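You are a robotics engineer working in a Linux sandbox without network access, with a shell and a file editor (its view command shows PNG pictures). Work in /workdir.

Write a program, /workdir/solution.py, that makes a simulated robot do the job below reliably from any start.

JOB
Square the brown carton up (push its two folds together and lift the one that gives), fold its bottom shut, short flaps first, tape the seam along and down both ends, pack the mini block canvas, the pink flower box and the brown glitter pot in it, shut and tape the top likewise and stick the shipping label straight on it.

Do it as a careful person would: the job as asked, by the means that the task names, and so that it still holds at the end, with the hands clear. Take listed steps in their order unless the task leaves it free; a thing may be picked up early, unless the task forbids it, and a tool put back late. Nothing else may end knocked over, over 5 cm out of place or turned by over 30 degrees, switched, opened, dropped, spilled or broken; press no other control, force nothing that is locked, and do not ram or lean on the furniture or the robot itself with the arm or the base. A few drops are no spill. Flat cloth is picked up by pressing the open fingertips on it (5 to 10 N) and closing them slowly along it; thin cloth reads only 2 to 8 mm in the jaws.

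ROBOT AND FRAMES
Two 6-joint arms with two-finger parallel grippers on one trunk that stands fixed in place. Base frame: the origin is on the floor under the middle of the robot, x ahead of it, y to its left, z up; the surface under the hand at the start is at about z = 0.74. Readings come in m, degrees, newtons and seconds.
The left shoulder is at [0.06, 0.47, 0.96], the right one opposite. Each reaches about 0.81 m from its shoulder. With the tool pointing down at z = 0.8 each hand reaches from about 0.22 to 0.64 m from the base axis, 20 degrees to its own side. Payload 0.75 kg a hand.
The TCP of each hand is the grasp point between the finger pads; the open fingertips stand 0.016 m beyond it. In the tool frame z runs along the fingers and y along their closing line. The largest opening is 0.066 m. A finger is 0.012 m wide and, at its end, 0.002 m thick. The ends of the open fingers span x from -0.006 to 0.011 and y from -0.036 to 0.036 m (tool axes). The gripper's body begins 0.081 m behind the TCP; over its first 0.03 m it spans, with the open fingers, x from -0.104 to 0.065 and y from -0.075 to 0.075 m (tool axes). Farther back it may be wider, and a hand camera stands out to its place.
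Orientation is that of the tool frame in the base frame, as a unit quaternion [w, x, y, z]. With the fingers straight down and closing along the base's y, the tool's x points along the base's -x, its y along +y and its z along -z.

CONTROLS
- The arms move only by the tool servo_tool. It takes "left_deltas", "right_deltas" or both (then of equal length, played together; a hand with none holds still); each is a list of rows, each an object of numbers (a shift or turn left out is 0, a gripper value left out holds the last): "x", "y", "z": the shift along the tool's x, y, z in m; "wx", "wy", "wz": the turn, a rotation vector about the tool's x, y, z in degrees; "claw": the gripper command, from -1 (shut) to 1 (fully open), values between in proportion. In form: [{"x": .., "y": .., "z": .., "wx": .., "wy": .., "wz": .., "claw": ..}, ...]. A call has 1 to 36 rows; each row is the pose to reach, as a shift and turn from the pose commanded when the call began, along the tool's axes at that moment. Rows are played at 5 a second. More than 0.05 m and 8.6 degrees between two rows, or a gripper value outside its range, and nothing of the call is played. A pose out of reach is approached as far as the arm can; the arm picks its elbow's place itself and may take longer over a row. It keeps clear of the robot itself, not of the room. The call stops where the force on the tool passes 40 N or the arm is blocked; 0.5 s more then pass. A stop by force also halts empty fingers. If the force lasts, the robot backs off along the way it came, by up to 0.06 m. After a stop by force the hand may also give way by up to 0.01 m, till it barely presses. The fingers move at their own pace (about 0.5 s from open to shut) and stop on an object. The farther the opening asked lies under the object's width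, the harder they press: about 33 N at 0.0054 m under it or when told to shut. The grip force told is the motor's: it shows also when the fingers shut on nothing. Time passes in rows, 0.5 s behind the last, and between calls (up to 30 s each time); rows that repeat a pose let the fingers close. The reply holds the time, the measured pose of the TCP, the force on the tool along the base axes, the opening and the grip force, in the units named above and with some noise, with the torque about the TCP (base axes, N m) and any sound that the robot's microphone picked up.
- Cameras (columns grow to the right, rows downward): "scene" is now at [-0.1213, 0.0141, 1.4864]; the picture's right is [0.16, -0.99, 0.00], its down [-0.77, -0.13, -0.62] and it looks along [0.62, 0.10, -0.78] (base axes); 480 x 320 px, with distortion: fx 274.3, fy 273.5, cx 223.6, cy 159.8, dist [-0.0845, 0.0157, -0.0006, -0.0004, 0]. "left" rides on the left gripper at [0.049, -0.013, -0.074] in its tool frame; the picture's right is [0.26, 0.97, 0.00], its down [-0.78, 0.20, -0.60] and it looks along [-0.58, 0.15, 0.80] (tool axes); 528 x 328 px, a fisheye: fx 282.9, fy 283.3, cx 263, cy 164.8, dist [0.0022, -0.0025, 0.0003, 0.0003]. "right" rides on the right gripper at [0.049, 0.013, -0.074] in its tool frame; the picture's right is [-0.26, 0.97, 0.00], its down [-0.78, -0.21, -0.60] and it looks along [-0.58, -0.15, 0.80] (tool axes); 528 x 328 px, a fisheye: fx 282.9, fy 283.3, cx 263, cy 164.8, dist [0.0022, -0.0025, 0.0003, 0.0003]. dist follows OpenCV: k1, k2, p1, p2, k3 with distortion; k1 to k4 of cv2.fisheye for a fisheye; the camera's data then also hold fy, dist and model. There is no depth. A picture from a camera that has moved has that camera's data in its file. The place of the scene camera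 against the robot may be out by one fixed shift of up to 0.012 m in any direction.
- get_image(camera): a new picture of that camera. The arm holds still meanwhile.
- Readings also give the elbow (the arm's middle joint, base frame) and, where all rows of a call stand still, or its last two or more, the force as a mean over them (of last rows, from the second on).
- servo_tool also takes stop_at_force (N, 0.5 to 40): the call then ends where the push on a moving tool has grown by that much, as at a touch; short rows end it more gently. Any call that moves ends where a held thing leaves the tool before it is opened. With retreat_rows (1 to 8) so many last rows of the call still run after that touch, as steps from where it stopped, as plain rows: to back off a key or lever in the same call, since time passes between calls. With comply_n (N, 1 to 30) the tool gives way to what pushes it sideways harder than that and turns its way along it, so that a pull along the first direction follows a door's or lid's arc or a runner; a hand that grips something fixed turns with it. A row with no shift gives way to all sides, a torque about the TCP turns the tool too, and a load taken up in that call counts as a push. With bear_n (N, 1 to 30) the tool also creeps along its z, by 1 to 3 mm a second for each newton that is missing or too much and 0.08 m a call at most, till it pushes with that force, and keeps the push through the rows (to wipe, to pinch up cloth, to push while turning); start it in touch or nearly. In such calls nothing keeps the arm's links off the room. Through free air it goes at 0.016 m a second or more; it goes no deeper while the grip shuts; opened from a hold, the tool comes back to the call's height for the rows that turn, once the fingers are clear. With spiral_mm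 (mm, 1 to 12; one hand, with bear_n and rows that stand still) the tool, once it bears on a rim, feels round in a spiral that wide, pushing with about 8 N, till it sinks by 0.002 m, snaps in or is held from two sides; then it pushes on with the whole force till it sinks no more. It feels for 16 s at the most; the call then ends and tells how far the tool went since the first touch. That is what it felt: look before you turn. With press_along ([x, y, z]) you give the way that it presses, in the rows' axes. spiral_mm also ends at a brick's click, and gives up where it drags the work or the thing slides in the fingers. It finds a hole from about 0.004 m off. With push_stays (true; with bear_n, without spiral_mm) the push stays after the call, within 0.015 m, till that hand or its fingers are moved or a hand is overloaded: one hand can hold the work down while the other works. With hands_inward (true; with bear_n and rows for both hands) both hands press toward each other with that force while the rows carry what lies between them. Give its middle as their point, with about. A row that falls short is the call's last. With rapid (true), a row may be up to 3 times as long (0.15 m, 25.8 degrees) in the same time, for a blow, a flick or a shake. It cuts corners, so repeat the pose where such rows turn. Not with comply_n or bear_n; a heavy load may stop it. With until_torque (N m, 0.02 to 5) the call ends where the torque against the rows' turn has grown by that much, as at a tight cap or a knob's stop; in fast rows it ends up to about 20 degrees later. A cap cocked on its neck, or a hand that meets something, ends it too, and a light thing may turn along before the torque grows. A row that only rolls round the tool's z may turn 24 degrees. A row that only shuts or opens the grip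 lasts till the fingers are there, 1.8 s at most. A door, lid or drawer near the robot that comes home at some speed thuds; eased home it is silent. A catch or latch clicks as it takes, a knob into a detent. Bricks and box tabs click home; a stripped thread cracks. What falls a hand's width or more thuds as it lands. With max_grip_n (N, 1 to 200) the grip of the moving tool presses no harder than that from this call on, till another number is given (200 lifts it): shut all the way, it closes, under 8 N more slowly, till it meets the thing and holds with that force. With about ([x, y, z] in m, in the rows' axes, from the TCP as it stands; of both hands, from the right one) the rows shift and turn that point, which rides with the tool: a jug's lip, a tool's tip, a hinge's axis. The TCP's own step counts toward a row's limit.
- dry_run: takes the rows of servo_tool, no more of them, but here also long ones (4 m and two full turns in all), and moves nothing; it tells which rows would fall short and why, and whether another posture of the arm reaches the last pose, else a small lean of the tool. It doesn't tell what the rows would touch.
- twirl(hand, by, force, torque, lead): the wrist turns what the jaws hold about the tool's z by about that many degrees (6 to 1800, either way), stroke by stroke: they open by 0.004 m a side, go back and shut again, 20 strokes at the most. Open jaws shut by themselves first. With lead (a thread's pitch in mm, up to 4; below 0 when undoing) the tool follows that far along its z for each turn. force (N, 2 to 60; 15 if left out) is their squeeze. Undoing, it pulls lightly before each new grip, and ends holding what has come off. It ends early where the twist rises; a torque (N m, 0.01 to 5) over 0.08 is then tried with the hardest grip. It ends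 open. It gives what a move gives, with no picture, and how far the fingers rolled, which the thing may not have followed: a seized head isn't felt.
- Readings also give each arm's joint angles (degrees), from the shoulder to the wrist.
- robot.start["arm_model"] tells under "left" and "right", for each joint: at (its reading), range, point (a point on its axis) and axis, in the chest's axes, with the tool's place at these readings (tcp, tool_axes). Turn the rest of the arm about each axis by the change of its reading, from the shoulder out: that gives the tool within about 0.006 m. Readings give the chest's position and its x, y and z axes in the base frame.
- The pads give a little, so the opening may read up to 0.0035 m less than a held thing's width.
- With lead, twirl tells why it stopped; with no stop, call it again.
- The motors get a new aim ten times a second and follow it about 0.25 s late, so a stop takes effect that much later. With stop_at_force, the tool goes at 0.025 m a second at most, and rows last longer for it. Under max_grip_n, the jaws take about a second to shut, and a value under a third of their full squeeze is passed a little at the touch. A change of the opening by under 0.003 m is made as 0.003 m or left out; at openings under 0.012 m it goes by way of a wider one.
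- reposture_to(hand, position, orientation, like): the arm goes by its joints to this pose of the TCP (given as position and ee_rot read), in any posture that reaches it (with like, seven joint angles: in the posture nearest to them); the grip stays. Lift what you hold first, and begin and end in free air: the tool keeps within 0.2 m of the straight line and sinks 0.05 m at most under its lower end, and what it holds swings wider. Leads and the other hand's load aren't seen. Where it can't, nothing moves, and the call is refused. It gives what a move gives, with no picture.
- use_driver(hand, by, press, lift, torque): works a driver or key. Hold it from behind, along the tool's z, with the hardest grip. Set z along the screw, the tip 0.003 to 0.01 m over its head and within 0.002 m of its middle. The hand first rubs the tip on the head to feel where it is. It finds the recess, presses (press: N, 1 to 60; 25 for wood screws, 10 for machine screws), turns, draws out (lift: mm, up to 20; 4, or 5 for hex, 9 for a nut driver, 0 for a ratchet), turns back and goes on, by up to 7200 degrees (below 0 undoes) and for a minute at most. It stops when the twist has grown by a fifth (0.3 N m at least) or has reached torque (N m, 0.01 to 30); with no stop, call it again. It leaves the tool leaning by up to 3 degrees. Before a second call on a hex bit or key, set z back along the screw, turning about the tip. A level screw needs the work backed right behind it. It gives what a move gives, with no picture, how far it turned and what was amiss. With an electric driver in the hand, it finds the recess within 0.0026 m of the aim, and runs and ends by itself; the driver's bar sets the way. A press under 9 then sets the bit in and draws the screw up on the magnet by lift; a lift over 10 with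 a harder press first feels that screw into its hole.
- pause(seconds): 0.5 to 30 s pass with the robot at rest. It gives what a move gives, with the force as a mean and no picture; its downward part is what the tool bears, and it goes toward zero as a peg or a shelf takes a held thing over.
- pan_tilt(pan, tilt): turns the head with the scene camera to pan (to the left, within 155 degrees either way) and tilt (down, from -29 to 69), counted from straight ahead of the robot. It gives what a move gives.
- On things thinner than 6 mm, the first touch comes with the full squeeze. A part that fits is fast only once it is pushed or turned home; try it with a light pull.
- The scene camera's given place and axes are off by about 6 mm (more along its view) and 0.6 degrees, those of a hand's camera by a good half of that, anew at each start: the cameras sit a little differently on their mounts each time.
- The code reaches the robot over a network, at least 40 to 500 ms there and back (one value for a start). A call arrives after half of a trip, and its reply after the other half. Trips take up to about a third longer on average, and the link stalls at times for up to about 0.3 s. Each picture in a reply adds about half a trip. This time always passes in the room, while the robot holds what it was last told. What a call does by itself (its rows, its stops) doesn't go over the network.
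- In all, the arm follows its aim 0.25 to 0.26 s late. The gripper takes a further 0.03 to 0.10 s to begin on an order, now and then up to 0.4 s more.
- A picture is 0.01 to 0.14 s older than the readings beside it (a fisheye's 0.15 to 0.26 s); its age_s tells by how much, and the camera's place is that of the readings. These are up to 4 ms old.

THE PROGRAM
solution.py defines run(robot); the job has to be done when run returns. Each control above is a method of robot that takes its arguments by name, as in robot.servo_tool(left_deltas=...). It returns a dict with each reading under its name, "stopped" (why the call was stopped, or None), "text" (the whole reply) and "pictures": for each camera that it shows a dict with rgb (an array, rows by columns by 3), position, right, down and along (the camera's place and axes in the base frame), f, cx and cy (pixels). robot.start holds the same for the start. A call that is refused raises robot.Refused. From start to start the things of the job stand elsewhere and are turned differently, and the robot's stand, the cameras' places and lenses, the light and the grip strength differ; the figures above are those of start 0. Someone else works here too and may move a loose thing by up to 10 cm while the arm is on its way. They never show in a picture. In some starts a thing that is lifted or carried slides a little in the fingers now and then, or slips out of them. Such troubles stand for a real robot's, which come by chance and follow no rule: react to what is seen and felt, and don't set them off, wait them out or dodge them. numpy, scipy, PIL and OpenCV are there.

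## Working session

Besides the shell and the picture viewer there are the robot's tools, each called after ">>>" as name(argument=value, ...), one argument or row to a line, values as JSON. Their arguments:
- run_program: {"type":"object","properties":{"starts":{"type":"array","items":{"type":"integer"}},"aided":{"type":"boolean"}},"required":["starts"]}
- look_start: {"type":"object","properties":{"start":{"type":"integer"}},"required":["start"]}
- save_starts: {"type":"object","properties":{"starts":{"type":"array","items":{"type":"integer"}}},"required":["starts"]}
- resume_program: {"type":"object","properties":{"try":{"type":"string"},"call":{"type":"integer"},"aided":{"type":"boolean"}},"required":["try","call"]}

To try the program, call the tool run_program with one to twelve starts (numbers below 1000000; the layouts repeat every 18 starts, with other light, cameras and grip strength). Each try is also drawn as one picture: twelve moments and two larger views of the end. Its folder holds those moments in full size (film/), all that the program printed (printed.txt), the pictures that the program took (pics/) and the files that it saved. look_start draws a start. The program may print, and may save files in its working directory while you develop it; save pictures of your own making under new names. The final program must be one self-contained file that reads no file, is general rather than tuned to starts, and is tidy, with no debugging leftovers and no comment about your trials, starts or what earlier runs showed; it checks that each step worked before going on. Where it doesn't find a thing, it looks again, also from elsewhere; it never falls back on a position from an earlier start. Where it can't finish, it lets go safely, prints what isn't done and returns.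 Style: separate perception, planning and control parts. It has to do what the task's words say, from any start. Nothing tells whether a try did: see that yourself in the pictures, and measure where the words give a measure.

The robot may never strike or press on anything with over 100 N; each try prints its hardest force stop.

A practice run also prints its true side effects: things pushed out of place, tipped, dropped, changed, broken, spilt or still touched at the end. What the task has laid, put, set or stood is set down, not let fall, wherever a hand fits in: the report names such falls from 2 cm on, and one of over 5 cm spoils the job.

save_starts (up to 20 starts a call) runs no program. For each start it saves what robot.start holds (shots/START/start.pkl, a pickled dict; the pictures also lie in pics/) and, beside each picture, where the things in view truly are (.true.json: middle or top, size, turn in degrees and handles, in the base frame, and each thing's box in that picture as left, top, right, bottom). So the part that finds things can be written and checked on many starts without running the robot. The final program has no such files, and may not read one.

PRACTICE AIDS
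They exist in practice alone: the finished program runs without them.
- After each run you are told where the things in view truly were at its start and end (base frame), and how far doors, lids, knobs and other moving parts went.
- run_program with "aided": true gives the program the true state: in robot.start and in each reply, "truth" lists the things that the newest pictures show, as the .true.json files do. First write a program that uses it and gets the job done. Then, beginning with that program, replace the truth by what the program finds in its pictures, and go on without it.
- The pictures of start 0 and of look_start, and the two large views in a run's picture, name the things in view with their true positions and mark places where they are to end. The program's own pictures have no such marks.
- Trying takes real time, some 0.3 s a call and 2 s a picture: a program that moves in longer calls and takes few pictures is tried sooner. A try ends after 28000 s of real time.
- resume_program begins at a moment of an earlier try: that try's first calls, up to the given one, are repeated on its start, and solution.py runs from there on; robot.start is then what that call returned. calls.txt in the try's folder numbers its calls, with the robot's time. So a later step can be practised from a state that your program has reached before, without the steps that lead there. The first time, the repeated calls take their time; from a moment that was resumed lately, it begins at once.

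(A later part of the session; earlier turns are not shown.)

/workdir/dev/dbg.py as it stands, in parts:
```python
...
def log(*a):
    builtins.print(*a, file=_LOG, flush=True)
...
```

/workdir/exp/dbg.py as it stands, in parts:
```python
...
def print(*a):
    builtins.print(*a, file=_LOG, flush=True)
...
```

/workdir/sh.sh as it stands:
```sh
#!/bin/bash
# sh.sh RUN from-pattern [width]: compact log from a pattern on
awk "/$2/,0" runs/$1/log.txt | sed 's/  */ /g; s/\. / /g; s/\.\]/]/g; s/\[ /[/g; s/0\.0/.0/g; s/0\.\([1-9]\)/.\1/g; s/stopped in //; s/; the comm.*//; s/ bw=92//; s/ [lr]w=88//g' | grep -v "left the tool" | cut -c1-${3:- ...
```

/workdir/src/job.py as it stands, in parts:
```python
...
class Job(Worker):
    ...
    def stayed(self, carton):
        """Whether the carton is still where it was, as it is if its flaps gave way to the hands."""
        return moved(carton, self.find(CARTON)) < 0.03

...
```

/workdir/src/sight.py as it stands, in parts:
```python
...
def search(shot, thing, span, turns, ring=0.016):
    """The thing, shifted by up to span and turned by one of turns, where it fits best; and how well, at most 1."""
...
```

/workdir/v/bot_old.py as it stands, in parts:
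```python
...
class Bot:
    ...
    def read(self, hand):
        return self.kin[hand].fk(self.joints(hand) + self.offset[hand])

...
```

View /workdir/v/a.png

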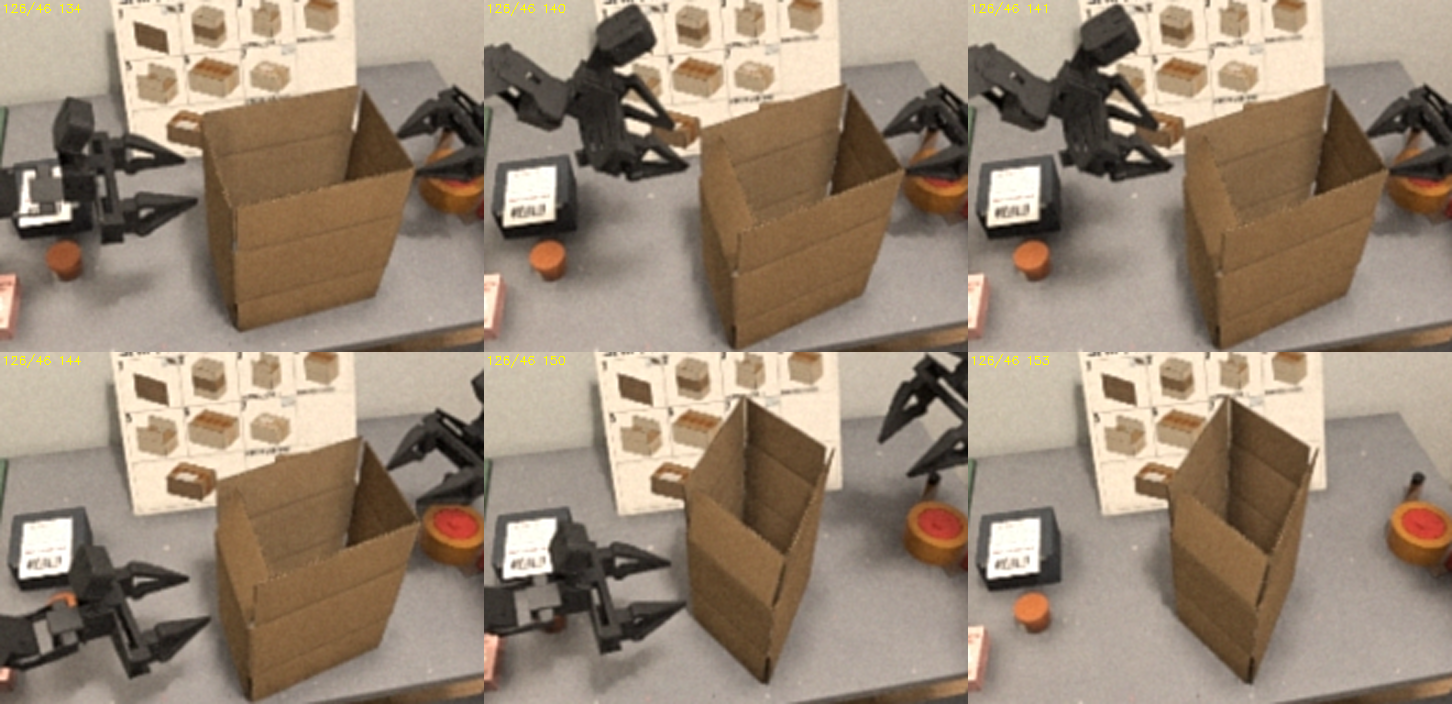

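```bash
cd /workdir && ./sh.sh 126_start53 "== turn_up_bottom" 130 | head -34; echo; ./sh.sh 126_start51 "== fold_long" 130 | head -30
```

```text
== turn_up_bottom t=194 n=95
 see n=96 carton [.398 -.189] 88 s.84 err[-5 1 -1] 0 tilt3 bw=100 lw=80 rw=80
 hug bottom suit1.0 1.0 [.385 -.185] 95 [6, 10] 4s
 see n=97 carton [.397 -.189] 89 s.85 err[-5 2 -1] 0 tilt3 bw=100 lw=80 rw=80
 see n=102 carton [.398 -.189] 88 s.80 err[-5 1 -0] 0 tilt3 bw=100 lw=80 rw=80
 recognised n=113 bottom [.384 -.186] 96 a90 err[-8 -2 -1] 2 tilt0 bw=88 rw=92
== fold_short_flaps t=238 n=113
 see n=114 carton [.385 -.186] 95 s.84 err[-7 -2 -1] 2 tilt0 bw=88 rw=92
 see n=115 carton [.384 -.186] 96 s.84 err[-8 -2 -1] 3 tilt0 bw=88 rw=92
 see n=118 carton [.387 -.186] 94 s.78 err[-6 -2 -1] 1 tilt0 bw=88 lw=92 rw=92
 see n=124 carton [.393 -.154] 96 s.82 err[-3 -1 -1] -1 tilt0 lBf=58
TROUBLE n=124 t=264 the left short flap does not give
 see n=127 carton [.393 -.154] 96 s.87 err[-4 -1 -1] -1 tilt0 lBf=58
 recovered n=127
 see n=128 carton [.393 -.154] 97 s.87 err[-4 -1 -1] -1 tilt0 lBf=58
 see n=129 carton [.393 -.154] 96 s.88 err[-4 -1 -1] -1 tilt0 lBf=58
 see n=132 carton [.393 -.154] 97 s.80 err[-3 -1 -1] 0 tilt0 lBf=58
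 see n=138 carton [.391 -.147] 97 s.80 err[-4 -1 -1] 0 tilt0 lBf=62
 see n=139 carton [.391 -.146] 97 s.80 err[-4 -1 -1] 0 tilt0 lBf=62
 see n=142 carton [.391 -.147] 97 s.80 err[-3 -2 -1] -0 tilt0 lBf=62
 see n=148 carton [.396 -.149] 97 s.86 err[-2 -2 -1] -1 tilt0 lBf=62 rBf=56
 see n=150 carton [.396 -.149] 97 s.89 err[-3 -2 -1] -1 tilt0 lBf=62 rBf=56
 see n=152 carton [.396 -.149] 97 s.85 err[-2 -2 -1] -1 tilt0 lBf=62 rBf=56
 see n=160 carton [.397 -.157] 98 s.84 err[-3 -2 -1] -1 tilt0 bw=93 lBf=62 lw=87 rBf=116 rw=87
 see n=162 carton [.397 -.157] 97 s.76 err[-2 -1 -1] -1 tilt0 bw=93 lBf=62 lw=87 rBf=116 rw=87
 see n=171 carton [.392 -.146] 97 s.90 err[-2 -2 -1] -1 tilt0 lBf=99 rBf=97
== fold_long_flaps t=373 n=172
 see n=173 carton [.392 -.147] 97 s.90 err[-2 -2 -1] -1 tilt0 lBf=99 rBf=97
 see n=174 carton [.392 -.146] 97 s.90 err[-2 -2 -1] -1 tilt0 lBf=99 rBf=97
 hug bottom suit.9 1.0 [.382 -.205] 113 [6, 10] 2s
 see n=175 carton [.392 -.146] 97 s.90 err[-2 -2 -1] -1 tilt0 lBf=99 rBf=97
 see n=178 carton [.392 -.147] 97 s.87 err[-2 -2 -1] -1 tilt0 lBf=99 rBf=97
 recognised n=190 bottom [.382 -.209] 115 a90 err[-3 -4 -1] 1 tilt0 lBf=98 rBf=97
 see n=191 carton [.382 -.209] 115 s.82 err[-3 -4 -1] 1 tilt0 lBf=98 rBf=97

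== fold_long_flaps t=346 n=170
 see n=171 carton [.4 -.181] 98 s.89 err[3 1 -1] -1 tilt0 rBf=96
 see n=172 carton [.4 -.181] 98 s.89 err[3 1 -1] -1 tilt0 rBf=96
 hug bottom suit1.0 1.0 [.382 -.205] 113 [6, 10] 2s
 see n=173 carton [.4 -.181] 98 s.89 err[3 1 -1] -1 tilt0 rBf=96
 see n=176 carton [.4 -.181] 98 s.85 err[3 2 -1] -1 tilt0 lBf=98 rBf=96
 recognised n=188 bottom [.382 -.208] 115 a90 err[1 -0 -1] 0 tilt0 lBf=98 rBf=96
 see n=189 carton [.382 -.207] 114 s.83 err[1 0 -1] 0 tilt0 lBf=98 rBf=96
 see n=192 carton [.383 -.208] 115 s.70 err[3 -0 -1] 1 tilt0 lBf=98 rBf=96
 see n=202 carton [.406 -.188] 113 s.84 err[0 -1 -1] 2 tilt0 bBf=47 fBf=53 lBf=98 rBf=96
TROUBLE n=202 t=419 the long flaps are not folded in
 see n=203 carton [.404 -.188] 113 s.62 err[-2 -1 -1] 1 tilt0 bBf=47 fBf=53 lBf=98 rBf=96
 recovered n=203
 see n=204 carton [.404 -.188] 112 s.62 err[-2 -1 -1] 1 tilt0 bBf=47 fBf=53 lBf=98 rBf=96
 see n=205 carton [.404 -.188] 113 s.63 err[-2 -1 -1] 1 tilt0 bBf=47 fBf=53 lBf=98 rBf=96
 see n=208 carton [.401 -.188] 110 s.50 err[-5 -1 -1] -1 tilt0 bBf=47 fBf=53 lBf=98 rBf=96
 see n=218 carton [.433 -.172] 107 s.86 err[-1 2 -1] 0 tilt0 bBf=47 fBf=53 lBf=98 rBf=96
TROUBLE n=218 t=457 the long flaps are not folded in
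 see n=219 carton [.432 -.172] 107 s.63 err[-3 1 -1] 0 tilt0 bBf=47 fBf=53 lBf=98 rBf=96
 recovered n=219
 see n=220 carton [.432 -.172] 107 s.63 err[-2 1 -1] -0 tilt0 bBf=47 fBf=53 lBf=98 rBf=96
 see n=221 carton [.432 -.172] 107 s.63 err[-2 1 -1] -0 tilt0 bBf=47 fBf=53 lBf=98 rBf=96
 hug bottom suit1.0 1.0 [.382 -.205] 113 [6, 10] 2s
 see n=222 carton [.432 -.172] 107 s.63 err[-3 1 -1] 0 tilt0 bBf=47 fBf=53 lBf=98 rBf=96
 see n=226 carton [.431 -.171] 108 s.58 err[-3 3 -1] 1 tilt0 bBf=47 fBf=53 lBf=98 rBf=96
 recognised n=238 bottom [.38 -.208] 115 a90 err[-2 -2 -1] 2 tilt0 bBf=47 fBf=53 lBf=98 rBf=96
 see n=239 carton [.38 -.208] 115 s.62 err[-2 -1 -1] 1 tilt0 bBf=47 fBf=53 lBf=98 rBf=96
 see n=242 carton [.378 -.208] 113 s.50 err[-4 -1 -1] -0 tilt0 bBf=47 fBf=53 lBf=98 rBf=96
 see n=252 carton [.404 -.193] 111 s.84 err[-1 -0 -1] 1 tilt0 bBf=49 fBf=53 lBf=98 rBf=96
TROUBLE n=252 t=531 the long flaps are not folded in
```

```bash
cd /workdir && ./sh.sh 126_start56 "== turn_up_top" 150 | head -40; for s in 47 49 54 55; do echo "-- $s"; grep -B4 -A1 TROUBLE runs/126_start$s/log.txt | sed 's/  */ /g; s/\. / /g; s/0\.0/.0/g; s/0\.\([1-9]\)/.\1/g' | cut -c1-140; done
```

```text
== turn_up_top t=570 n=283
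 see n=284 carton [.404 -.195] 112 s.83 err[1 -0 -1] -0 tilt0 bBf=90 fBf=90 lBf=96 rBf=96
 hug front suit1.0 .27 [.42 -.185] 94 [6, 16] 3s
 see n=285 carton [.404 -.195] 112 s.83 err[1 -0 -1] -0 tilt0 bBf=90 fBf=90 lBf=96 rBf=96
 see n=290 carton [.404 -.195] 112 s.77 err[1 -1 -1] 0 tilt0 bBf=90 fBf=90 lBf=96 rBf=96
 recognised n=301 front [.421 -.183] 92 a90 err[-1 2 0] -2 tilt1 bBf=90 fBf=90 rBf=95
 see n=302 carton [.421 -.183] 92 s.83 err[-1 3 0] -2 tilt1 bBf=90 fBf=90 rBf=95
 hug top suit1.0 1.0 [.385 -.185] 98 [6, 10] 1s
 see n=303 carton [.421 -.183] 92 s.83 err[-1 2 0] -2 tilt1 bBf=90 fBf=90 rBf=95
 see n=308 carton [.421 -.184] 93 s.79 err[-1 2 0] -1 tilt1 bBf=90 fBf=90 lBf=94 rBf=95
 recognised n=320 front [.44 -.18] 96 a90 err[52 4 26] -0 tilt90 bBf=90 rBf=93
 see n=321 carton [.44 -.181] 96 s.83 err[52 4 26] -0 tilt90 bBf=90 rBf=93
 hug top suit1.0 .93 [.385 -.185] 98 [6, 10] 1s
 see n=322 carton [.44 -.18] 96 s.83 err[52 5 26] -1 tilt90 bBf=90 rBf=93
 see n=327 carton [.44 -.181] 96 s.80 err[52 4 26] -1 tilt90 bBf=90 fBf=90 lBf=92 rBf=93
 recognised n=339 front [.437 -.175] 99 a90 err[77 14 -0] -0 tilt180 bBf=90 fBf=90 lBf=92 rBf=93
 see n=340 carton [.437 -.175] 100 s.86 err[77 15 -0] -0 tilt180 bBf=90 fBf=90 lBf=92 rBf=93
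 hug top suit1.0 .93 [.385 -.185] 98 [6, 13] 2s
 see n=341 carton [.437 -.175] 100 s.86 err[77 15 -0] -0 tilt180 bBf=90 fBf=90 lBf=92 rBf=93
 see n=346 carton [.437 -.174] 99 s.81 err[77 15 -0] -1 tilt180 bBf=90 fBf=90 lBf=92 rBf=93
 recognised n=358 top [.384 -.187] 99 a90 err[-2 1 -77] 0 tilt180 bBf=90 fBf=90 lBf=92 rBf=93
== pack_canvas t=746 n=358
 see n=359 carton [.384 -.187] 99 s.84 err[-2 0 -77] 0 tilt180 bBf=90 fBf=90 lBf=92 rBf=93
 see n=360 er box [.433 .276] 0 s.71 err[2 -4 0] -2
 see n=361 er pot [.539 .111] 0 s.73 err[-3 -5 0] 0
 see n=362 canvas [.446 .178] 33 s.65 err[3 -3 0] -1
 see n=364 canvas* [.447 .181] 34 s.69 err[4 0 0] -0
 see n=374 canvas [.332 .009] 15 s.66 err[2 -2 0] -0
 choose .55 [0, 12] 0s
 see n=376 canvas* [.33 .01] 15 s.68 err[-0 -1 0] -0
 see n=383 canvas [.396 0 ] 15 s.63 err[2 -2 0] -0
 choose -1.03 [0, 12] 0s
TROUBLE n=383 t=796 the hands have no room or no reach for it
 see n=384 carton [.384 -.187] 98 s.84 err[-2 0 -77] -0 tilt180 bBf=90 fBf=90 lBf=92
 recovered n=384
 see n=385 carton [.384 -.187] 99 s.84 err[-2 1 -77] -0 tilt180 bBf=90 fBf=90 lBf=92
 inside {'teal': 0, 'pink': 0, 'orange': 7}
 see n=389 canvas [.396 0 ] 15 s.63 err[2 -2 0] -0
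 see n=390 canvas [.396 .001] 16 s.63 err[2 -1 0] 1
 see n=393 canvas* [.397 .003] 15 s.87 err[3 1 0] -0
-- 47
 see n=340 er box [.272 .188] -85 s.62 err[-1 7 0.] -1
 see n=341 er pot [.34 .284] -50 s.78 err[-0 8 0.] 0
 see n=342 canvas [.361 .161] 0 s.64 err[2 8 0.] 3
 see n=345 canvas* [.36 .159] -2 s.81 err[1 6 0.] 1
TROUBLE n=349 t=687 the left hand does not reach [.34 .02 .81]
 see n=356 carton [ .384 -.185] 97 s.82 err[-1 7 2.] 1 tilt0 bBf=90 bw=92 lw=88 rBf=94 rw=88
-- 49
 lift left 17.6
 lift right 1.9
 sure -.75 bw=178
 recognised n=120 flat [ .353 -.122] 93 a0 err[1 6 0.] 1
TROUBLE n=120 t=244 the right fold does not give
 see n=121 carton [ .352 -.122] 93 s.92 err[1 6 0.] 1
--
 choose 1.0 [0, 12] 0s
 see n=453 er box* [.332 .014] 0 s.69 err[-3 3 0.] 1
 see n=460 er box [.317 .093] 2 s.40 err[-3 5 0.] -0
 choose -3.08 [0, 12] 0s
TROUBLE n=460 t=925 the hands have no room or no reach for it
 see n=461 carton [ .381 -.182] 98 s.82 err[-4 6 2.] 0 tilt0 bBf=90 bw=92 fBf=90 lw=88 rBf=91 rw=88
-- 54
 choose 1.0 [0, 12] 0s
 see n=404 er box* [.332 .014] -0 s.57 err[-4 3 0.] -0
 see n=411 er box [.375 .094] -3 s.65 err[-2 5 0.] -1
 choose -13.07 [0, 12] 0s
TROUBLE n=411 t=833 the hands have no room or no reach for it
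 see n=412 carton [ .385 -.183] 97 s.89 err[-4 5 2.] -0 tilt0 bw=92 fBf=90 lw=88 rBf=90 rw=88
-- 55
 see n=435 carton [ .382 -.181] 99 s.85 err[-0 2 2.] 0 tilt0 bBf=90 bw=92 rBf=90 rw=88
 see n=436 er pot [.417 .201] -20 s.76 err[1 0 0.] 0
 see n=438 er pot* [.421 .202] -20 s.89 err[5 1 0.] 0
 !! call 443 STOP stopped in row 5 (left hand): the held thing left the tool; the commanded pose is now the measured one
TROUBLE n=443 t=945 a hand was stopped (stopped in row 5 (left hand): the held thing left the tool; the commanded pose is now the measured o
 see n=449 carton [ .382 -.181] 99 s.85 err[-0 2 2.] 0 tilt0 bBf=90 bw=92 rBf=90 rw=88
```

```bash
cd /workdir
cat > t_sh.py <<'E'
import re,glob,sys
for f in sorted(glob.glob('runs/1[012]*/log.txt')):
    run=f.split('/')[1]
    if int(run[:3])<int(sys.argv[1]): continue
    L=open(f).read().split('== fold_short_flaps t')
    if len(L)<2: continue
    rows=[]
    for l in L[1].split('== ')[0].splitlines():
        m=re.search(r'see n=(\d+) carton \[ *(\S+) +(\S+) *\] (\d+).*err\[ *(\S+) +(\S+) +\S+ *\] (\S+) tilt\d+(.*)',l)
        if m:
            d=dict(re.findall(r'(\w+)=(-?\d+)',m[8])); w=int(d.get('lw',d.get('rw',180-int(d.get('bw',90)))))
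            rows.append((float(m[2])*1e3-float(m[5]),float(m[3])*1e3-float(m[6]),int(m[4])-int(m[7]),w,int(d.get('lBf',0)),int(d.get('rBf',0)),float(m[5]),int(m[7])))
    k=next((i for i,r in enumerate(rows) if r[4]>6),None)
    if not k: continue
    a,b=rows[k-1],rows[k]; c=next((r for r in rows if r[5]>6),b)
    print(run[:3]+'/'+run[9:],f'yaw{a[2]} w{a[3]} ex{a[6]:.0f},{a[7]} | d{b[0]-a[0]:.0f},{b[1]-a[1]:.0f},{b[2]-a[2]} w{b[3]} f{b[4]} | d{c[0]-b[0]:.0f},{c[1]-b[1]:.0f},{c[2]-b[2]} w{c[3]} f{c[5]}')
E
python3 t_sh.py 111; sed -n 1,150p src/things.py
```

```text
111/12 yaw97 w91 ex-1,1 | d6,0,2 w88 f47 | d10,-2,0 w87 f46
111/17 yaw94 w92 ex-5,1 | d2,2,2 w88 f59 | d9,0,1 w88 f47
111/22 yaw94 w90 ex-4,0 | d1,1,1 w88 f58 | d2,-2,-1 w88 f53
111/27 yaw97 w91 ex1,1 | d7,1,3 w88 f62 | d6,-1,0 w88 f47
111/29 yaw98 w88 ex5,1 | d0,2,2 w88 f60 | d3,-1,2 w87 f55
111/8 yaw95 w91 ex-6,0 | d2,9,2 w88 f63 | d3,1,0 w87 f46
112/19 yaw97 w91 ex2,1 | d4,1,2 w88 f61 | d4,-1,2 w87 f46
112/23 yaw97 w90 ex2,1 | d3,1,2 w87 f61 | d1,-3,1 w88 f54
112/26 yaw94 w92 ex-6,1 | d7,24,5 w87 f59 | d4,-1,0 w87 f54
112/27 yaw96 w91 ex0,1 | d3,2,3 w88 f61 | d7,-1,1 w87 f46
112/30 yaw97 w90 ex-0,1 | d3,3,0 w88 f61 | d0,-1,-1 w87 f54
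112/35 yaw94 w90 ex-6,1 | d2,1,2 w88 f58 | d8,-2,0 w88 f47
113/18 yaw95 w89 ex-3,0 | d3,3,3 w88 f59 | d3,-2,1 w87 f54
113/19 yaw98 w90 ex3,0 | d2,1,1 w88 f61 | d4,0,2 w88 f46
113/20 yaw97 w90 ex-1,0 | d3,2,2 w88 f61 | d0,-3,0 w87 f54
113/21 yaw98 w90 ex-0,0 | d6,1,2 w88 f60 | d5,-1,1 w88 f47
113/26 yaw95 w91 ex-6,0 | d7,4,3 w88 f60 | d2,-2,0 w88 f54
113/35 yaw94 w90 ex-6,1 | d4,1,2 w87 f59 | d8,-1,1 w88 f46
114/26 yaw95 w91 ex-6,1 | d3,5,2 w88 f60 | d3,-1,1 w88 f55
114/27 yaw96 w91 ex0,1 | d4,22,4 w87 f60 | d1,-3,0 w87 f55
114/35 yaw95 w90 ex-6,0 | d1,1,1 w88 f59 | d6,-2,1 w87 f46
115/25 yaw96 w89 ex-1,-1 | d0,-2,1 w88 f55 | d11,-2,-1 w88 f47
115/28 yaw95 w90 ex-3,0 | d3,1,2 w88 f61 | d2,-2,0 w88 f54
115/31 yaw96 w92 ex-0,1 | d5,3,3 w88 f59 | d5,-2,0 w87 f47
115/32 yaw97 w90 ex3,1 | d3,3,3 w87 f61 | d6,-1,0 w87 f53
115/34 yaw98 w91 ex-3,0 | d4,5,2 w88 f60 | d-1,-3,1 w88 f55
115/44 yaw94 w92 ex-7,1 | d5,6,3 w88 f60 | d4,-2,0 w87 f46
123/109 yaw98 w91 ex2,0 | d3,-1,1 w88 f61 | d5,0,2 w87 f48
123/113 yaw98 w90 ex1,0 | d2,3,1 w88 f61 | d4,0,2 w88 f55
123/144 yaw96 w87 ex-3,0 | d1,3,2 w88 f59 | d1,-1,1 w88 f54
123/177 yaw97 w92 ex-2,1 | d6,2,2 w88 f62 | d3,0,0 w87 f47
123/24 yaw97 w90 ex2,1 | d5,3,2 w88 f59 | d6,-2,1 w87 f47
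123/45 yaw97 w90 ex1,1 | d5,1,2 w88 f61 | d1,-3,0 w87 f54
126/46 yaw95 w89 ex-6,0 | d-17,-8,6 w80 f21 | d0,0,0 w80 f0
126/47 yaw96 w90 ex3,1 | d4,1,3 w87 f62 | d1,-4,1 w88 f55
126/48 yaw95 w92 ex0,2 | d1,4,2 w88 f61 | d2,0,-2 w87 f55
126/49 yaw97 w91 ex-0,1 | d4,2,2 w88 f59 | d6,-1,1 w87 f48
126/50 yaw97 w91 ex1,1 | d4,3,3 w88 f62 | d6,0,-1 w88 f48
126/51 yaw97 w90 ex-2,1 | d3,4,3 w87 f60 | d7,-1,0 w88 f47
126/52 yaw98 w91 ex-2,0 | d4,4,2 w88 f60 | d1,-5,0 w88 f55
126/53 yaw93 w92 ex-6,1 | d3,31,4 w88 f58 | d2,6,1 w88 f56
126/54 yaw95 w88 ex-0,0 | d0,4,1 w88 f59 | d0,-3,0 w88 f54
126/55 yaw97 w91 ex3,1 | d2,3,2 w88 f60 | d1,-2,2 w88 f54
126/56 yaw98 w90 ex-0,0 | d1,1,1 w88 f60 | d1,-3,1 w87 f55
126/57 yaw97 w91 ex1,0 | d4,1,2 w88 f61 | d6,-2,-1 w88 f54
# ======================================================================================
# The things of the job
# ======================================================================================

LENGTH, WIDTH, HEIGHT, FLAP, BOARD = 0.22, 0.16, 0.111, 0.08, 0.0035
END = LENGTH / 2 + BOARD  # from the carton's middle to the outside of an end wall
FLANK = WIDTH / 2 + BOARD
LID = HEIGHT / 2 + BOARD  # ... to the outside of its shut flaps
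LEGS = HEIGHT / 2 + FLAP  # ... to the edge of its open long flaps
SHORT_HINGE, LONG_HINGE = HEIGHT / 2 - BOARD, HEIGHT / 2
CORNERS = np.array(list(itertools.product((-1.0, 1.0), repeat=3)))


def corners(block):
    return block.centre + CORNERS * block.half @ block.axes.T


def disc(centre, radius, count=20):
    turns = np.linspace(0, 2 * np.pi, count, endpoint=False)
    return centre + radius * np.column_stack([np.cos(turns), np.sin(turns), 0 * turns])


def cylinder(x, y, radius, low, high):
    return np.vstack([disc(vec(x, y, low), radius), disc(vec(x, y, high), radius)])


class Placed(namedtuple("Placed", "p yaw")):
    """Where a thing stands and how it is turned."""

    @property
    def R(self):
        return rot(Z, self.yaw)

    def at(self, points):
        return self.p + np.asarray(points, float) @ self.R.T

    def nudged(self, x):
        return Placed(self.p + vec(x[0], x[1], 0), self.yaw + x[2])


class Carton(namedtuple("Carton", "p axes angle flaps")):
    """The carton as a tube with flaps.

    Its axes point to the left end wall, to the back wall and to the top. The angle is that between
    the front wall and the left one: nearly 0 when it is flat. Flaps maps (end, kind) to the degrees
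    that the two of a pair are folded in, the left or back one first, with end 1 for the top and -1 for the bottom.
    """
    colour = "card"

    @classmethod
    def resting(cls, p, yaw, up, angle=90.0, flaps=None):
        """On the table, with the back wall up (up: "back" or "front") or an end up ("top" or "bottom")."""
        flaps = flaps or {(end, kind): (0, 0) for end in (1, -1) for kind in ("short", "long")}
        a = heading(yaw)
        n = {"back": Z, "front": -Z, "top": np.cross(Z, a), "bottom": np.cross(a, Z)}[up]
        down = {"top": -1, "bottom": 1}.get(up)
        rise = WIDTH / 2 * sin(angle) + BOARD if down is None else LID if min(flaps[down, "long"]) > 45 else LEGS
        return cls(at_height(p, TABLE + rise), np.column_stack([a, n, np.cross(a, n)]), angle, flaps)

    @property
    def along(self):
        return self.axes[:, 0]

    @property
    def yaw(self):
        return bearing(self.along)

    @property
    def up(self):
        """Which of its sides is up."""
        n, u = self.axes[2, 1:]
        return ("back" if n > 0 else "front") if abs(n) > abs(u) else ("top" if u > 0 else "bottom")

    @property
    def fold(self):
        """The middle of the left fold, on which it lies when its back is up."""
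        return at_height(self.p + self.along * (LENGTH + WIDTH * cos(self.angle)) / 2, TABLE)

    @classmethod
    def opened(cls, fold, yaw, angle):
        """Lying on its front wall with its left fold there."""
        return cls.resting(fold - heading(yaw) * (LENGTH + WIDTH * cos(angle)) / 2, yaw, "back", angle)

    @property
    def upper(self):
        return 1 if self.up == "top" else -1

    def folded(self, kind, *degrees):
        return self._replace(flaps={**self.flaps, (self.upper, kind): degrees})

    def nudged(self, x):
        """Shifted by x[:2], turned by x[2] and with its angle changed by x[3], if that is given."""
        return Carton.resting(self.p + vec(x[0], x[1], 0), self.yaw + x[2], self.up,
                              self.angle + (x[3] if len(x) > 3 else 0), self.flaps)

    def at(self, s, n, z):
        """A point of the standing carton: along its seam, across it away from the robot, and above its middle."""
        return self.p + self.along * s + np.cross(self.along, Z) * n + Z * z

    def walls(self):
        """For each wall: its kind, which of the two it is, its middle, its direction, its outward normal and its length."""
        a, n, _ = self.axes.T
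        slant, out = n * sin(self.angle) - a * cos(self.angle), a * sin(self.angle) + n * cos(self.angle)
        for which, s in enumerate((1, -1)):
            yield "long", which, self.p + slant * s * WIDTH / 2 + n * s * BOARD / 2, a, n * s, LENGTH
            yield "short", which, self.p + a * s * LENGTH / 2 + out * s * BOARD / 2, slant, out * s, WIDTH

    def panels(self):
        u, blocks = self.axes[:, 2], []
        for kind, which, middle, way, out, length in self.walls():
            hinge = LONG_HINGE if kind == "long" else SHORT_HINGE
            blocks.append(Block(middle, np.column_stack([way, out, u]), vec(length / 2 + BOARD / 2, BOARD / 2, hinge)))
            for end in (1, -1):
                fold = self.flaps[end, kind][which]
                reach, face = u * end * cos(fold) - out * sin(fold), out * cos(fold) + u * end * sin(fold)
                blocks.append(Block(middle + u * end * hinge + reach * FLAP / 2, np.column_stack([way, face, reach]),
                                    vec(length / 2 - 0.003, BOARD / 2, FLAP / 2)))
        return blocks

    def solids(self):
        return [corners(block) for block in self.panels()]

    def blocks(self):
        local = (np.vstack(self.solids()) - self.p) @ self.axes
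        return [Block.spanning(local.min(0), local.max(0)).placed(self.p, self.axes)]


class Flat(Placed):
    """The flat carton, by the middle of its outline on the table; its x axis points to the left fold."""
    FOLD, CREASE, HIGH, LOW = (LENGTH + WIDTH) / 2, (LENGTH - WIDTH) / 2, 0.0128, 0.0073
    colour, angle = "card", 0.0

    @property
    def fold(self):
        return self.at((self.FOLD, 0, 0))

    def nudged(self, x):
        return Flat(*super().nudged(x))

    def solids(self):
        def sheet(near, far, half, heights):
            return self.at([(x, y, z) for x, top in zip((near, far), heights) for y in (-half, half) for z in (top - BOARD, top)])
        wall, flap, legs = self.FOLD + 0.0005, self.FOLD - 0.0026, LEGS + 0.0008
        level, sloping = (self.HIGH, self.HIGH), (self.HIGH, self.LOW)
        return [sheet(-flap, self.CREASE, legs, level), sheet(-wall, self.CREASE, LONG_HINGE, level),
                sheet(self.CREASE, flap, legs - BOARD, sloping), sheet(self.CREASE, wall, SHORT_HINGE, sloping),
                sheet(-self.CREASE, flap, legs, (BOARD, BOARD))]

    def creases(self):
        """The ends of the lines that show on its upper side."""
```

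```bash
cd /workdir && sed -n 112,305p src/sight.py
```

```text
def hulls(view, solids):
    """For each convex solid the indices, among all their vertices, of its outline as the camera sees it."""
    c = (np.vstack(solids) - view.p) @ view.R
    flat = (c[:, :2] / np.maximum(c[:, 2:], 0.01)).astype(np.float32)
    starts = np.cumsum([0] + [len(solid) for solid in solids])
    return [a + cv2.convexHull(flat[a:b], returnPoints=False)[:, 0] for a, b in zip(starts, starts[1:])], flat


def outline(view, solids):
    """Samples of the joint outline of convex solids, as weights of their vertices; and the same a little farther on."""
    rings, flat = hulls(view, solids)
    first, second = np.concatenate(rings), np.concatenate([np.roll(ring, -1) for ring in rings])
    uv = view.project(np.vstack(solids))
    counts = np.clip(np.round(np.linalg.norm(uv[second] - uv[first], axis=1) / (8 if view.fisheye else 3)), 0, 60).astype(int)
    counts[(counts == 0) & (np.arange(len(counts)) % 2 == 0)] = 1
    edge = np.repeat(np.arange(len(counts)), counts)
    t = np.concatenate([(np.arange(n) + 0.5) / n for n in counts if n])
    mix = np.eye(len(flat))[first[edge]] * (1 - t[:, None]) + np.eye(len(flat))[second[edge]] * t[:, None]
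    step = (np.eye(len(flat))[second[edge]] - np.eye(len(flat))[first[edge]]) * 0.01
    c = (mix @ np.vstack(solids) - view.p) @ view.R
    beyond = c[:, :2] / np.maximum(c[:, 2:], 0.01) + unit(flat[second] - flat[first])[edge][:, ::-1] * (1, -1) * 3 / view.f[0]
    free = c[:, 2] > 0.03
    for ring in rings:
        side, to = flat[np.roll(ring, -1)] - flat[ring], beyond[:, None] - flat[ring]
        free &= (side[:, 0] * to[..., 1] - side[:, 1] * to[..., 0]).min(1) < 0
    return mix[free], (mix + step)[free]


def profiles(view, points, ahead, reach):
    """Pixels of points on an edge, the edge's outward normals, and offsets along these with their pixels."""
    uv = view.project(points)
    normal = unit(view.project(ahead) - uv)[:, ::-1] * (1, -1)
    offsets = np.arange(-reach - 3, reach + 3.01, 0.5)
    return uv, normal, offsets, uv[:, None] + normal[:, None] * offsets[:, None]


def peak_of(scores, offsets):
    """Where each row of scores is highest, between its samples."""
    k = np.clip(scores.argmax(1), 1, scores.shape[1] - 2)
    a, b, c = (scores[np.arange(len(k)), k + d] for d in (-1, 0, 1))
    return offsets[k] + np.clip((c - a) / (4 * np.maximum(2 * b - a - c, 1e-6)), -0.5, 0.5)


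def along_edge(image, grid, normal):
    tangent = normal[:, None, ::-1] * (-1, 1)
    return sum(sample(image, grid + tangent * k) for k in (-1.5, 0, 1.5)) / 3


def watch_outline(shot, likeness, model, place=None):
    """An observer of the outline of the solids model(x), as seen from the view place(x)."""
    place = place or (lambda x: shot.view)

    def observe(x, reach):
        view, solids = place(x), model(x)
        mix, ahead = outline(view, solids)
        if not len(mix):
            return lambda x: np.zeros(0)
        uv, normal, offsets, grid = profiles(view, mix @ np.vstack(solids), ahead @ np.vstack(solids), reach)
        box = np.ones((1, 6), np.float32) / 6
        like = cv2.filter2D(along_edge(likeness, grid, normal), -1, box, anchor=(0, 0))
        clear = cv2.erode(sample(shot.known, grid, 0), np.ones((1, 11), np.uint8))[:, 6:-6] > 0.5
        score = (like[:, :-12] - like[:, 7:-5]) * clear * (1 - 0.4 * (offsets[6:-6] / reach) ** 2)
        rough = offsets[6:-6][score.argmax(1)]
        colours = along_edge(shot.rgb, grid, normal)
        change = np.linalg.norm(colours[:, 2:] - colours[:, :-2], axis=2)
        found = peak_of(change * ramp(np.abs(offsets[1:-1] - rough[:, None]), 3.0, 1.5), offsets[1:-1])
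        ok = score.max(1) > 0.3
        target, normal, mix = (uv + normal * found[:, None])[ok], normal[ok], mix[ok]
        return lambda x: ((place(x).project(mix @ np.vstack(model(x))) - target) * normal).sum(1)
    return observe


def watch_creases(shot, model, place):
    """An observer of the thin dark lines model(x) on card."""
    t = np.linspace(0.05, 0.95, 18)[:, None, None]

    def points(x, more=0.0):
        lines = model(x)
        return (lines[:, 0] + (lines[:, 1] - lines[:, 0]) * (t + more)).reshape(-1, 3)

    def observe(x, reach):
        uv, normal, offsets, grid = profiles(place(x), points(x), points(x, 0.01), reach + 1)
        light, card = along_edge(shot.light, grid, normal), sample(shot.like("card") * shot.known, grid, 0)
        even = (np.minimum(card[:, 16:], card[:, :-16]) > 0.8) & (np.abs(light[:, 16:] - light[:, :-16]) < 0.12)
        score = ((light[:, 16:] + light[:, :-16]) / 2 - light[:, 8:-8]) * even
        ok = (score.max(1) > 0.03) & (reach < 20)
        target = uv + normal * peak_of(score, offsets[8:-8])[:, None]
        return lambda x: ((place(x).project(points(x)) - target) * normal).sum(1)[ok]
    return observe


def adjust(observers, spread, reaches):
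    """The parameters, about zero with this spread, that suit the observers best; and the errors left, in pixels."""
    spread = np.asarray(spread, float)
    x = np.zeros(len(spread))
    for reach in reaches:
        measures = [observe(x, reach) for observe in observers]

        def errors(x):
            return np.concatenate([measure(x) for measure in measures])

        r = errors(x)
        J = np.column_stack([(errors(x + dx) - r) / 1e-3 for dx in np.diag(spread) * 1e-3])
        step, scale = np.zeros(len(x)), max(0.6, reach / 5)
        for _ in range(8):
            w = 1 / (scale ** 2 + (r + J @ step) ** 2) / 8
            step = -np.linalg.solve(J.T @ (J * w[:, None]) + np.eye(len(x)), J.T @ (w * r) + x / spread)
        x = x + step * spread
    return x, np.abs(errors(x))


def search(shot, thing, span, turns, ring=0.016):
    """The thing, shifted by up to span and turned by one of turns, where it fits best; and how well, at most 1."""
    view, best = shot.view, (thing, -1.0)
    centre = np.vstack(thing.solids()).mean(0)
    cell = 0.004 if span > 0.05 or thing.colour == "card" else 0.002

    def cast(solid):
        return view.p + (solid - view.p) * ((centre[2] - view.p[2]) / np.minimum(solid[:, 2:] - view.p[2], -0.02))

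    shadows = [[cast(solid) - centre for solid in thing.nudged((0, 0, turn)).solids()] for turn in turns]
    n = math.ceil((min(0.6, max(np.abs(solid).max() for solids in shadows for solid in solids)) + ring) / cell)
    m = round(span / cell)
    signed = sample((2 * shot.like(thing.colour) - 1) * shot.known, view.project(level_grid(centre, (n + m) * cell, cell)), 0)
    kernel = cv2.getStructuringElement(cv2.MORPH_ELLIPSE, (2 * round(ring / cell) + 1,) * 2)
    for turn, solids in zip(turns, shadows):
        mask = np.zeros((2 * n + 1, 2 * n + 1), np.uint8)
        for solid in solids:
            cv2.fillConvexPoly(mask, cv2.convexHull(np.round((solid[:, 1::-1] / cell + n) * 16).astype(np.int32)), 1, shift=4)
        around = cv2.dilate(mask, kernel) - mask
        template = (0.6 * mask / mask.sum() - 0.4 * around / max(1, around.sum())).astype(np.float32)
        _, score, _, (j, i) = cv2.minMaxLoc(cv2.matchTemplate(signed.astype(np.float32), template, cv2.TM_CCORR))
        if score > best[1]:
            best = thing.nudged(((i - m) * cell, (j - m) * cell, turn)), score
    return best


def locate(shot, thing, span, turn):
    """The thing as a shot shows it, within span and turn of where it was thought to be; and how well it fits."""
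    shot = shot.unmasked() if isinstance(thing, Label) else shot.masked(thing.colour)
    if isinstance(thing, Flat):
        shot = shot.lit()
    if isinstance(thing, Item) and thing.round:
        turn = 0
    expected = thing
    if span > 0.04:
        thing, _ = search(shot, thing, span, np.linspace(-turn, turn, 2 * math.ceil(turn / 8) + 1))
        span, turn = 0.02, min(turn, 8)
    thing, score = search(shot, thing, span, np.linspace(-turn, turn, 2 * math.ceil(turn / 3) + 1))
    if thing.colour == "card" and favours(shot, thing, expected) < 0.1:
        thing = expected
    observer = watch_outline(shot, shot.like(thing.colour), lambda x: thing.nudged(x).solids())
    spread = (0.01, 0.01, 4, 8) if isinstance(thing, Carton) and thing.up == "back" else (0.01, 0.01, 4)
    x, _ = adjust([observer], spread, (8, 5, 3) if shot.view.fisheye else (4, 3, 2))
    return thing.nudged(x), score


def silhouette(view, solids):
    mask = np.zeros(view.rgb.shape[:2], np.int16)
    for solid in solids:
        cv2.fillConvexPoly(mask, cv2.convexHull(np.round(view.project(solid) * 16).astype(np.int32)), 1, shift=4)
    return mask


def favours(shot, thing, rival):
    """How far a shot shows a thing rather than its rival, from -1 to 1, judged by where the two differ."""
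    weights = (silhouette(shot.view, thing.solids()) - silhouette(shot.view, rival.solids())) * shot.known
    return (weights * (2 * shot.like(thing.colour) - 1)).sum() / (np.abs(weights).sum() + 20)


def short_flap_angle(shot, carton, side):
    """How far an upper short flap is folded in, by where its edge stands out against the far long flap; 0 if nowhere."""
    angles, radii = np.arange(15, 130, 3.0), np.linspace(0.04, 0.072, 9)
    reach = np.array([Z * cos(angle) - carton.along * side * sin(angle) for angle in angles])
    corner = carton.at(side * (END - BOARD / 2), FLANK - 2 * BOARD, SHORT_HINGE)
    light = np.median(sample(shot.light, shot.view.project(corner + reach[:, None] * radii[:, None])), axis=1)
    rise = np.exp(light[6:] - light.max()) - np.exp(light[:-6] - light.max())
    return angles[3:-3][rise.argmax()] if rise.max() > 0.08 else 0.0


def gun_slip(shot, hand, slip):
    """How the gun has slipped in a hand with this pose: arguments for Gun.held, which were slip before."""
    def gun(slip, shift=ZERO):
        return Gun.held(*slip).placed(hand.p + shift, hand.R)

    for rival in itertools.product(np.arange(0, 0.045, 0.008), (0, 10, 20, 30), [slip[2]]):
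        if favours(shot, gun(rival), gun(slip)) > 0.35:
            slip = vec(*rival)
    observer = watch_outline(shot, shot.like("red"), lambda x: gun(slip + x[:3], x[3:]).solids())
    return slip + adjust([observer], (0.01, 1.5, 3, 0.002, 0.002, 0.002), (6, 4, 3, 2))[0][:3]
```

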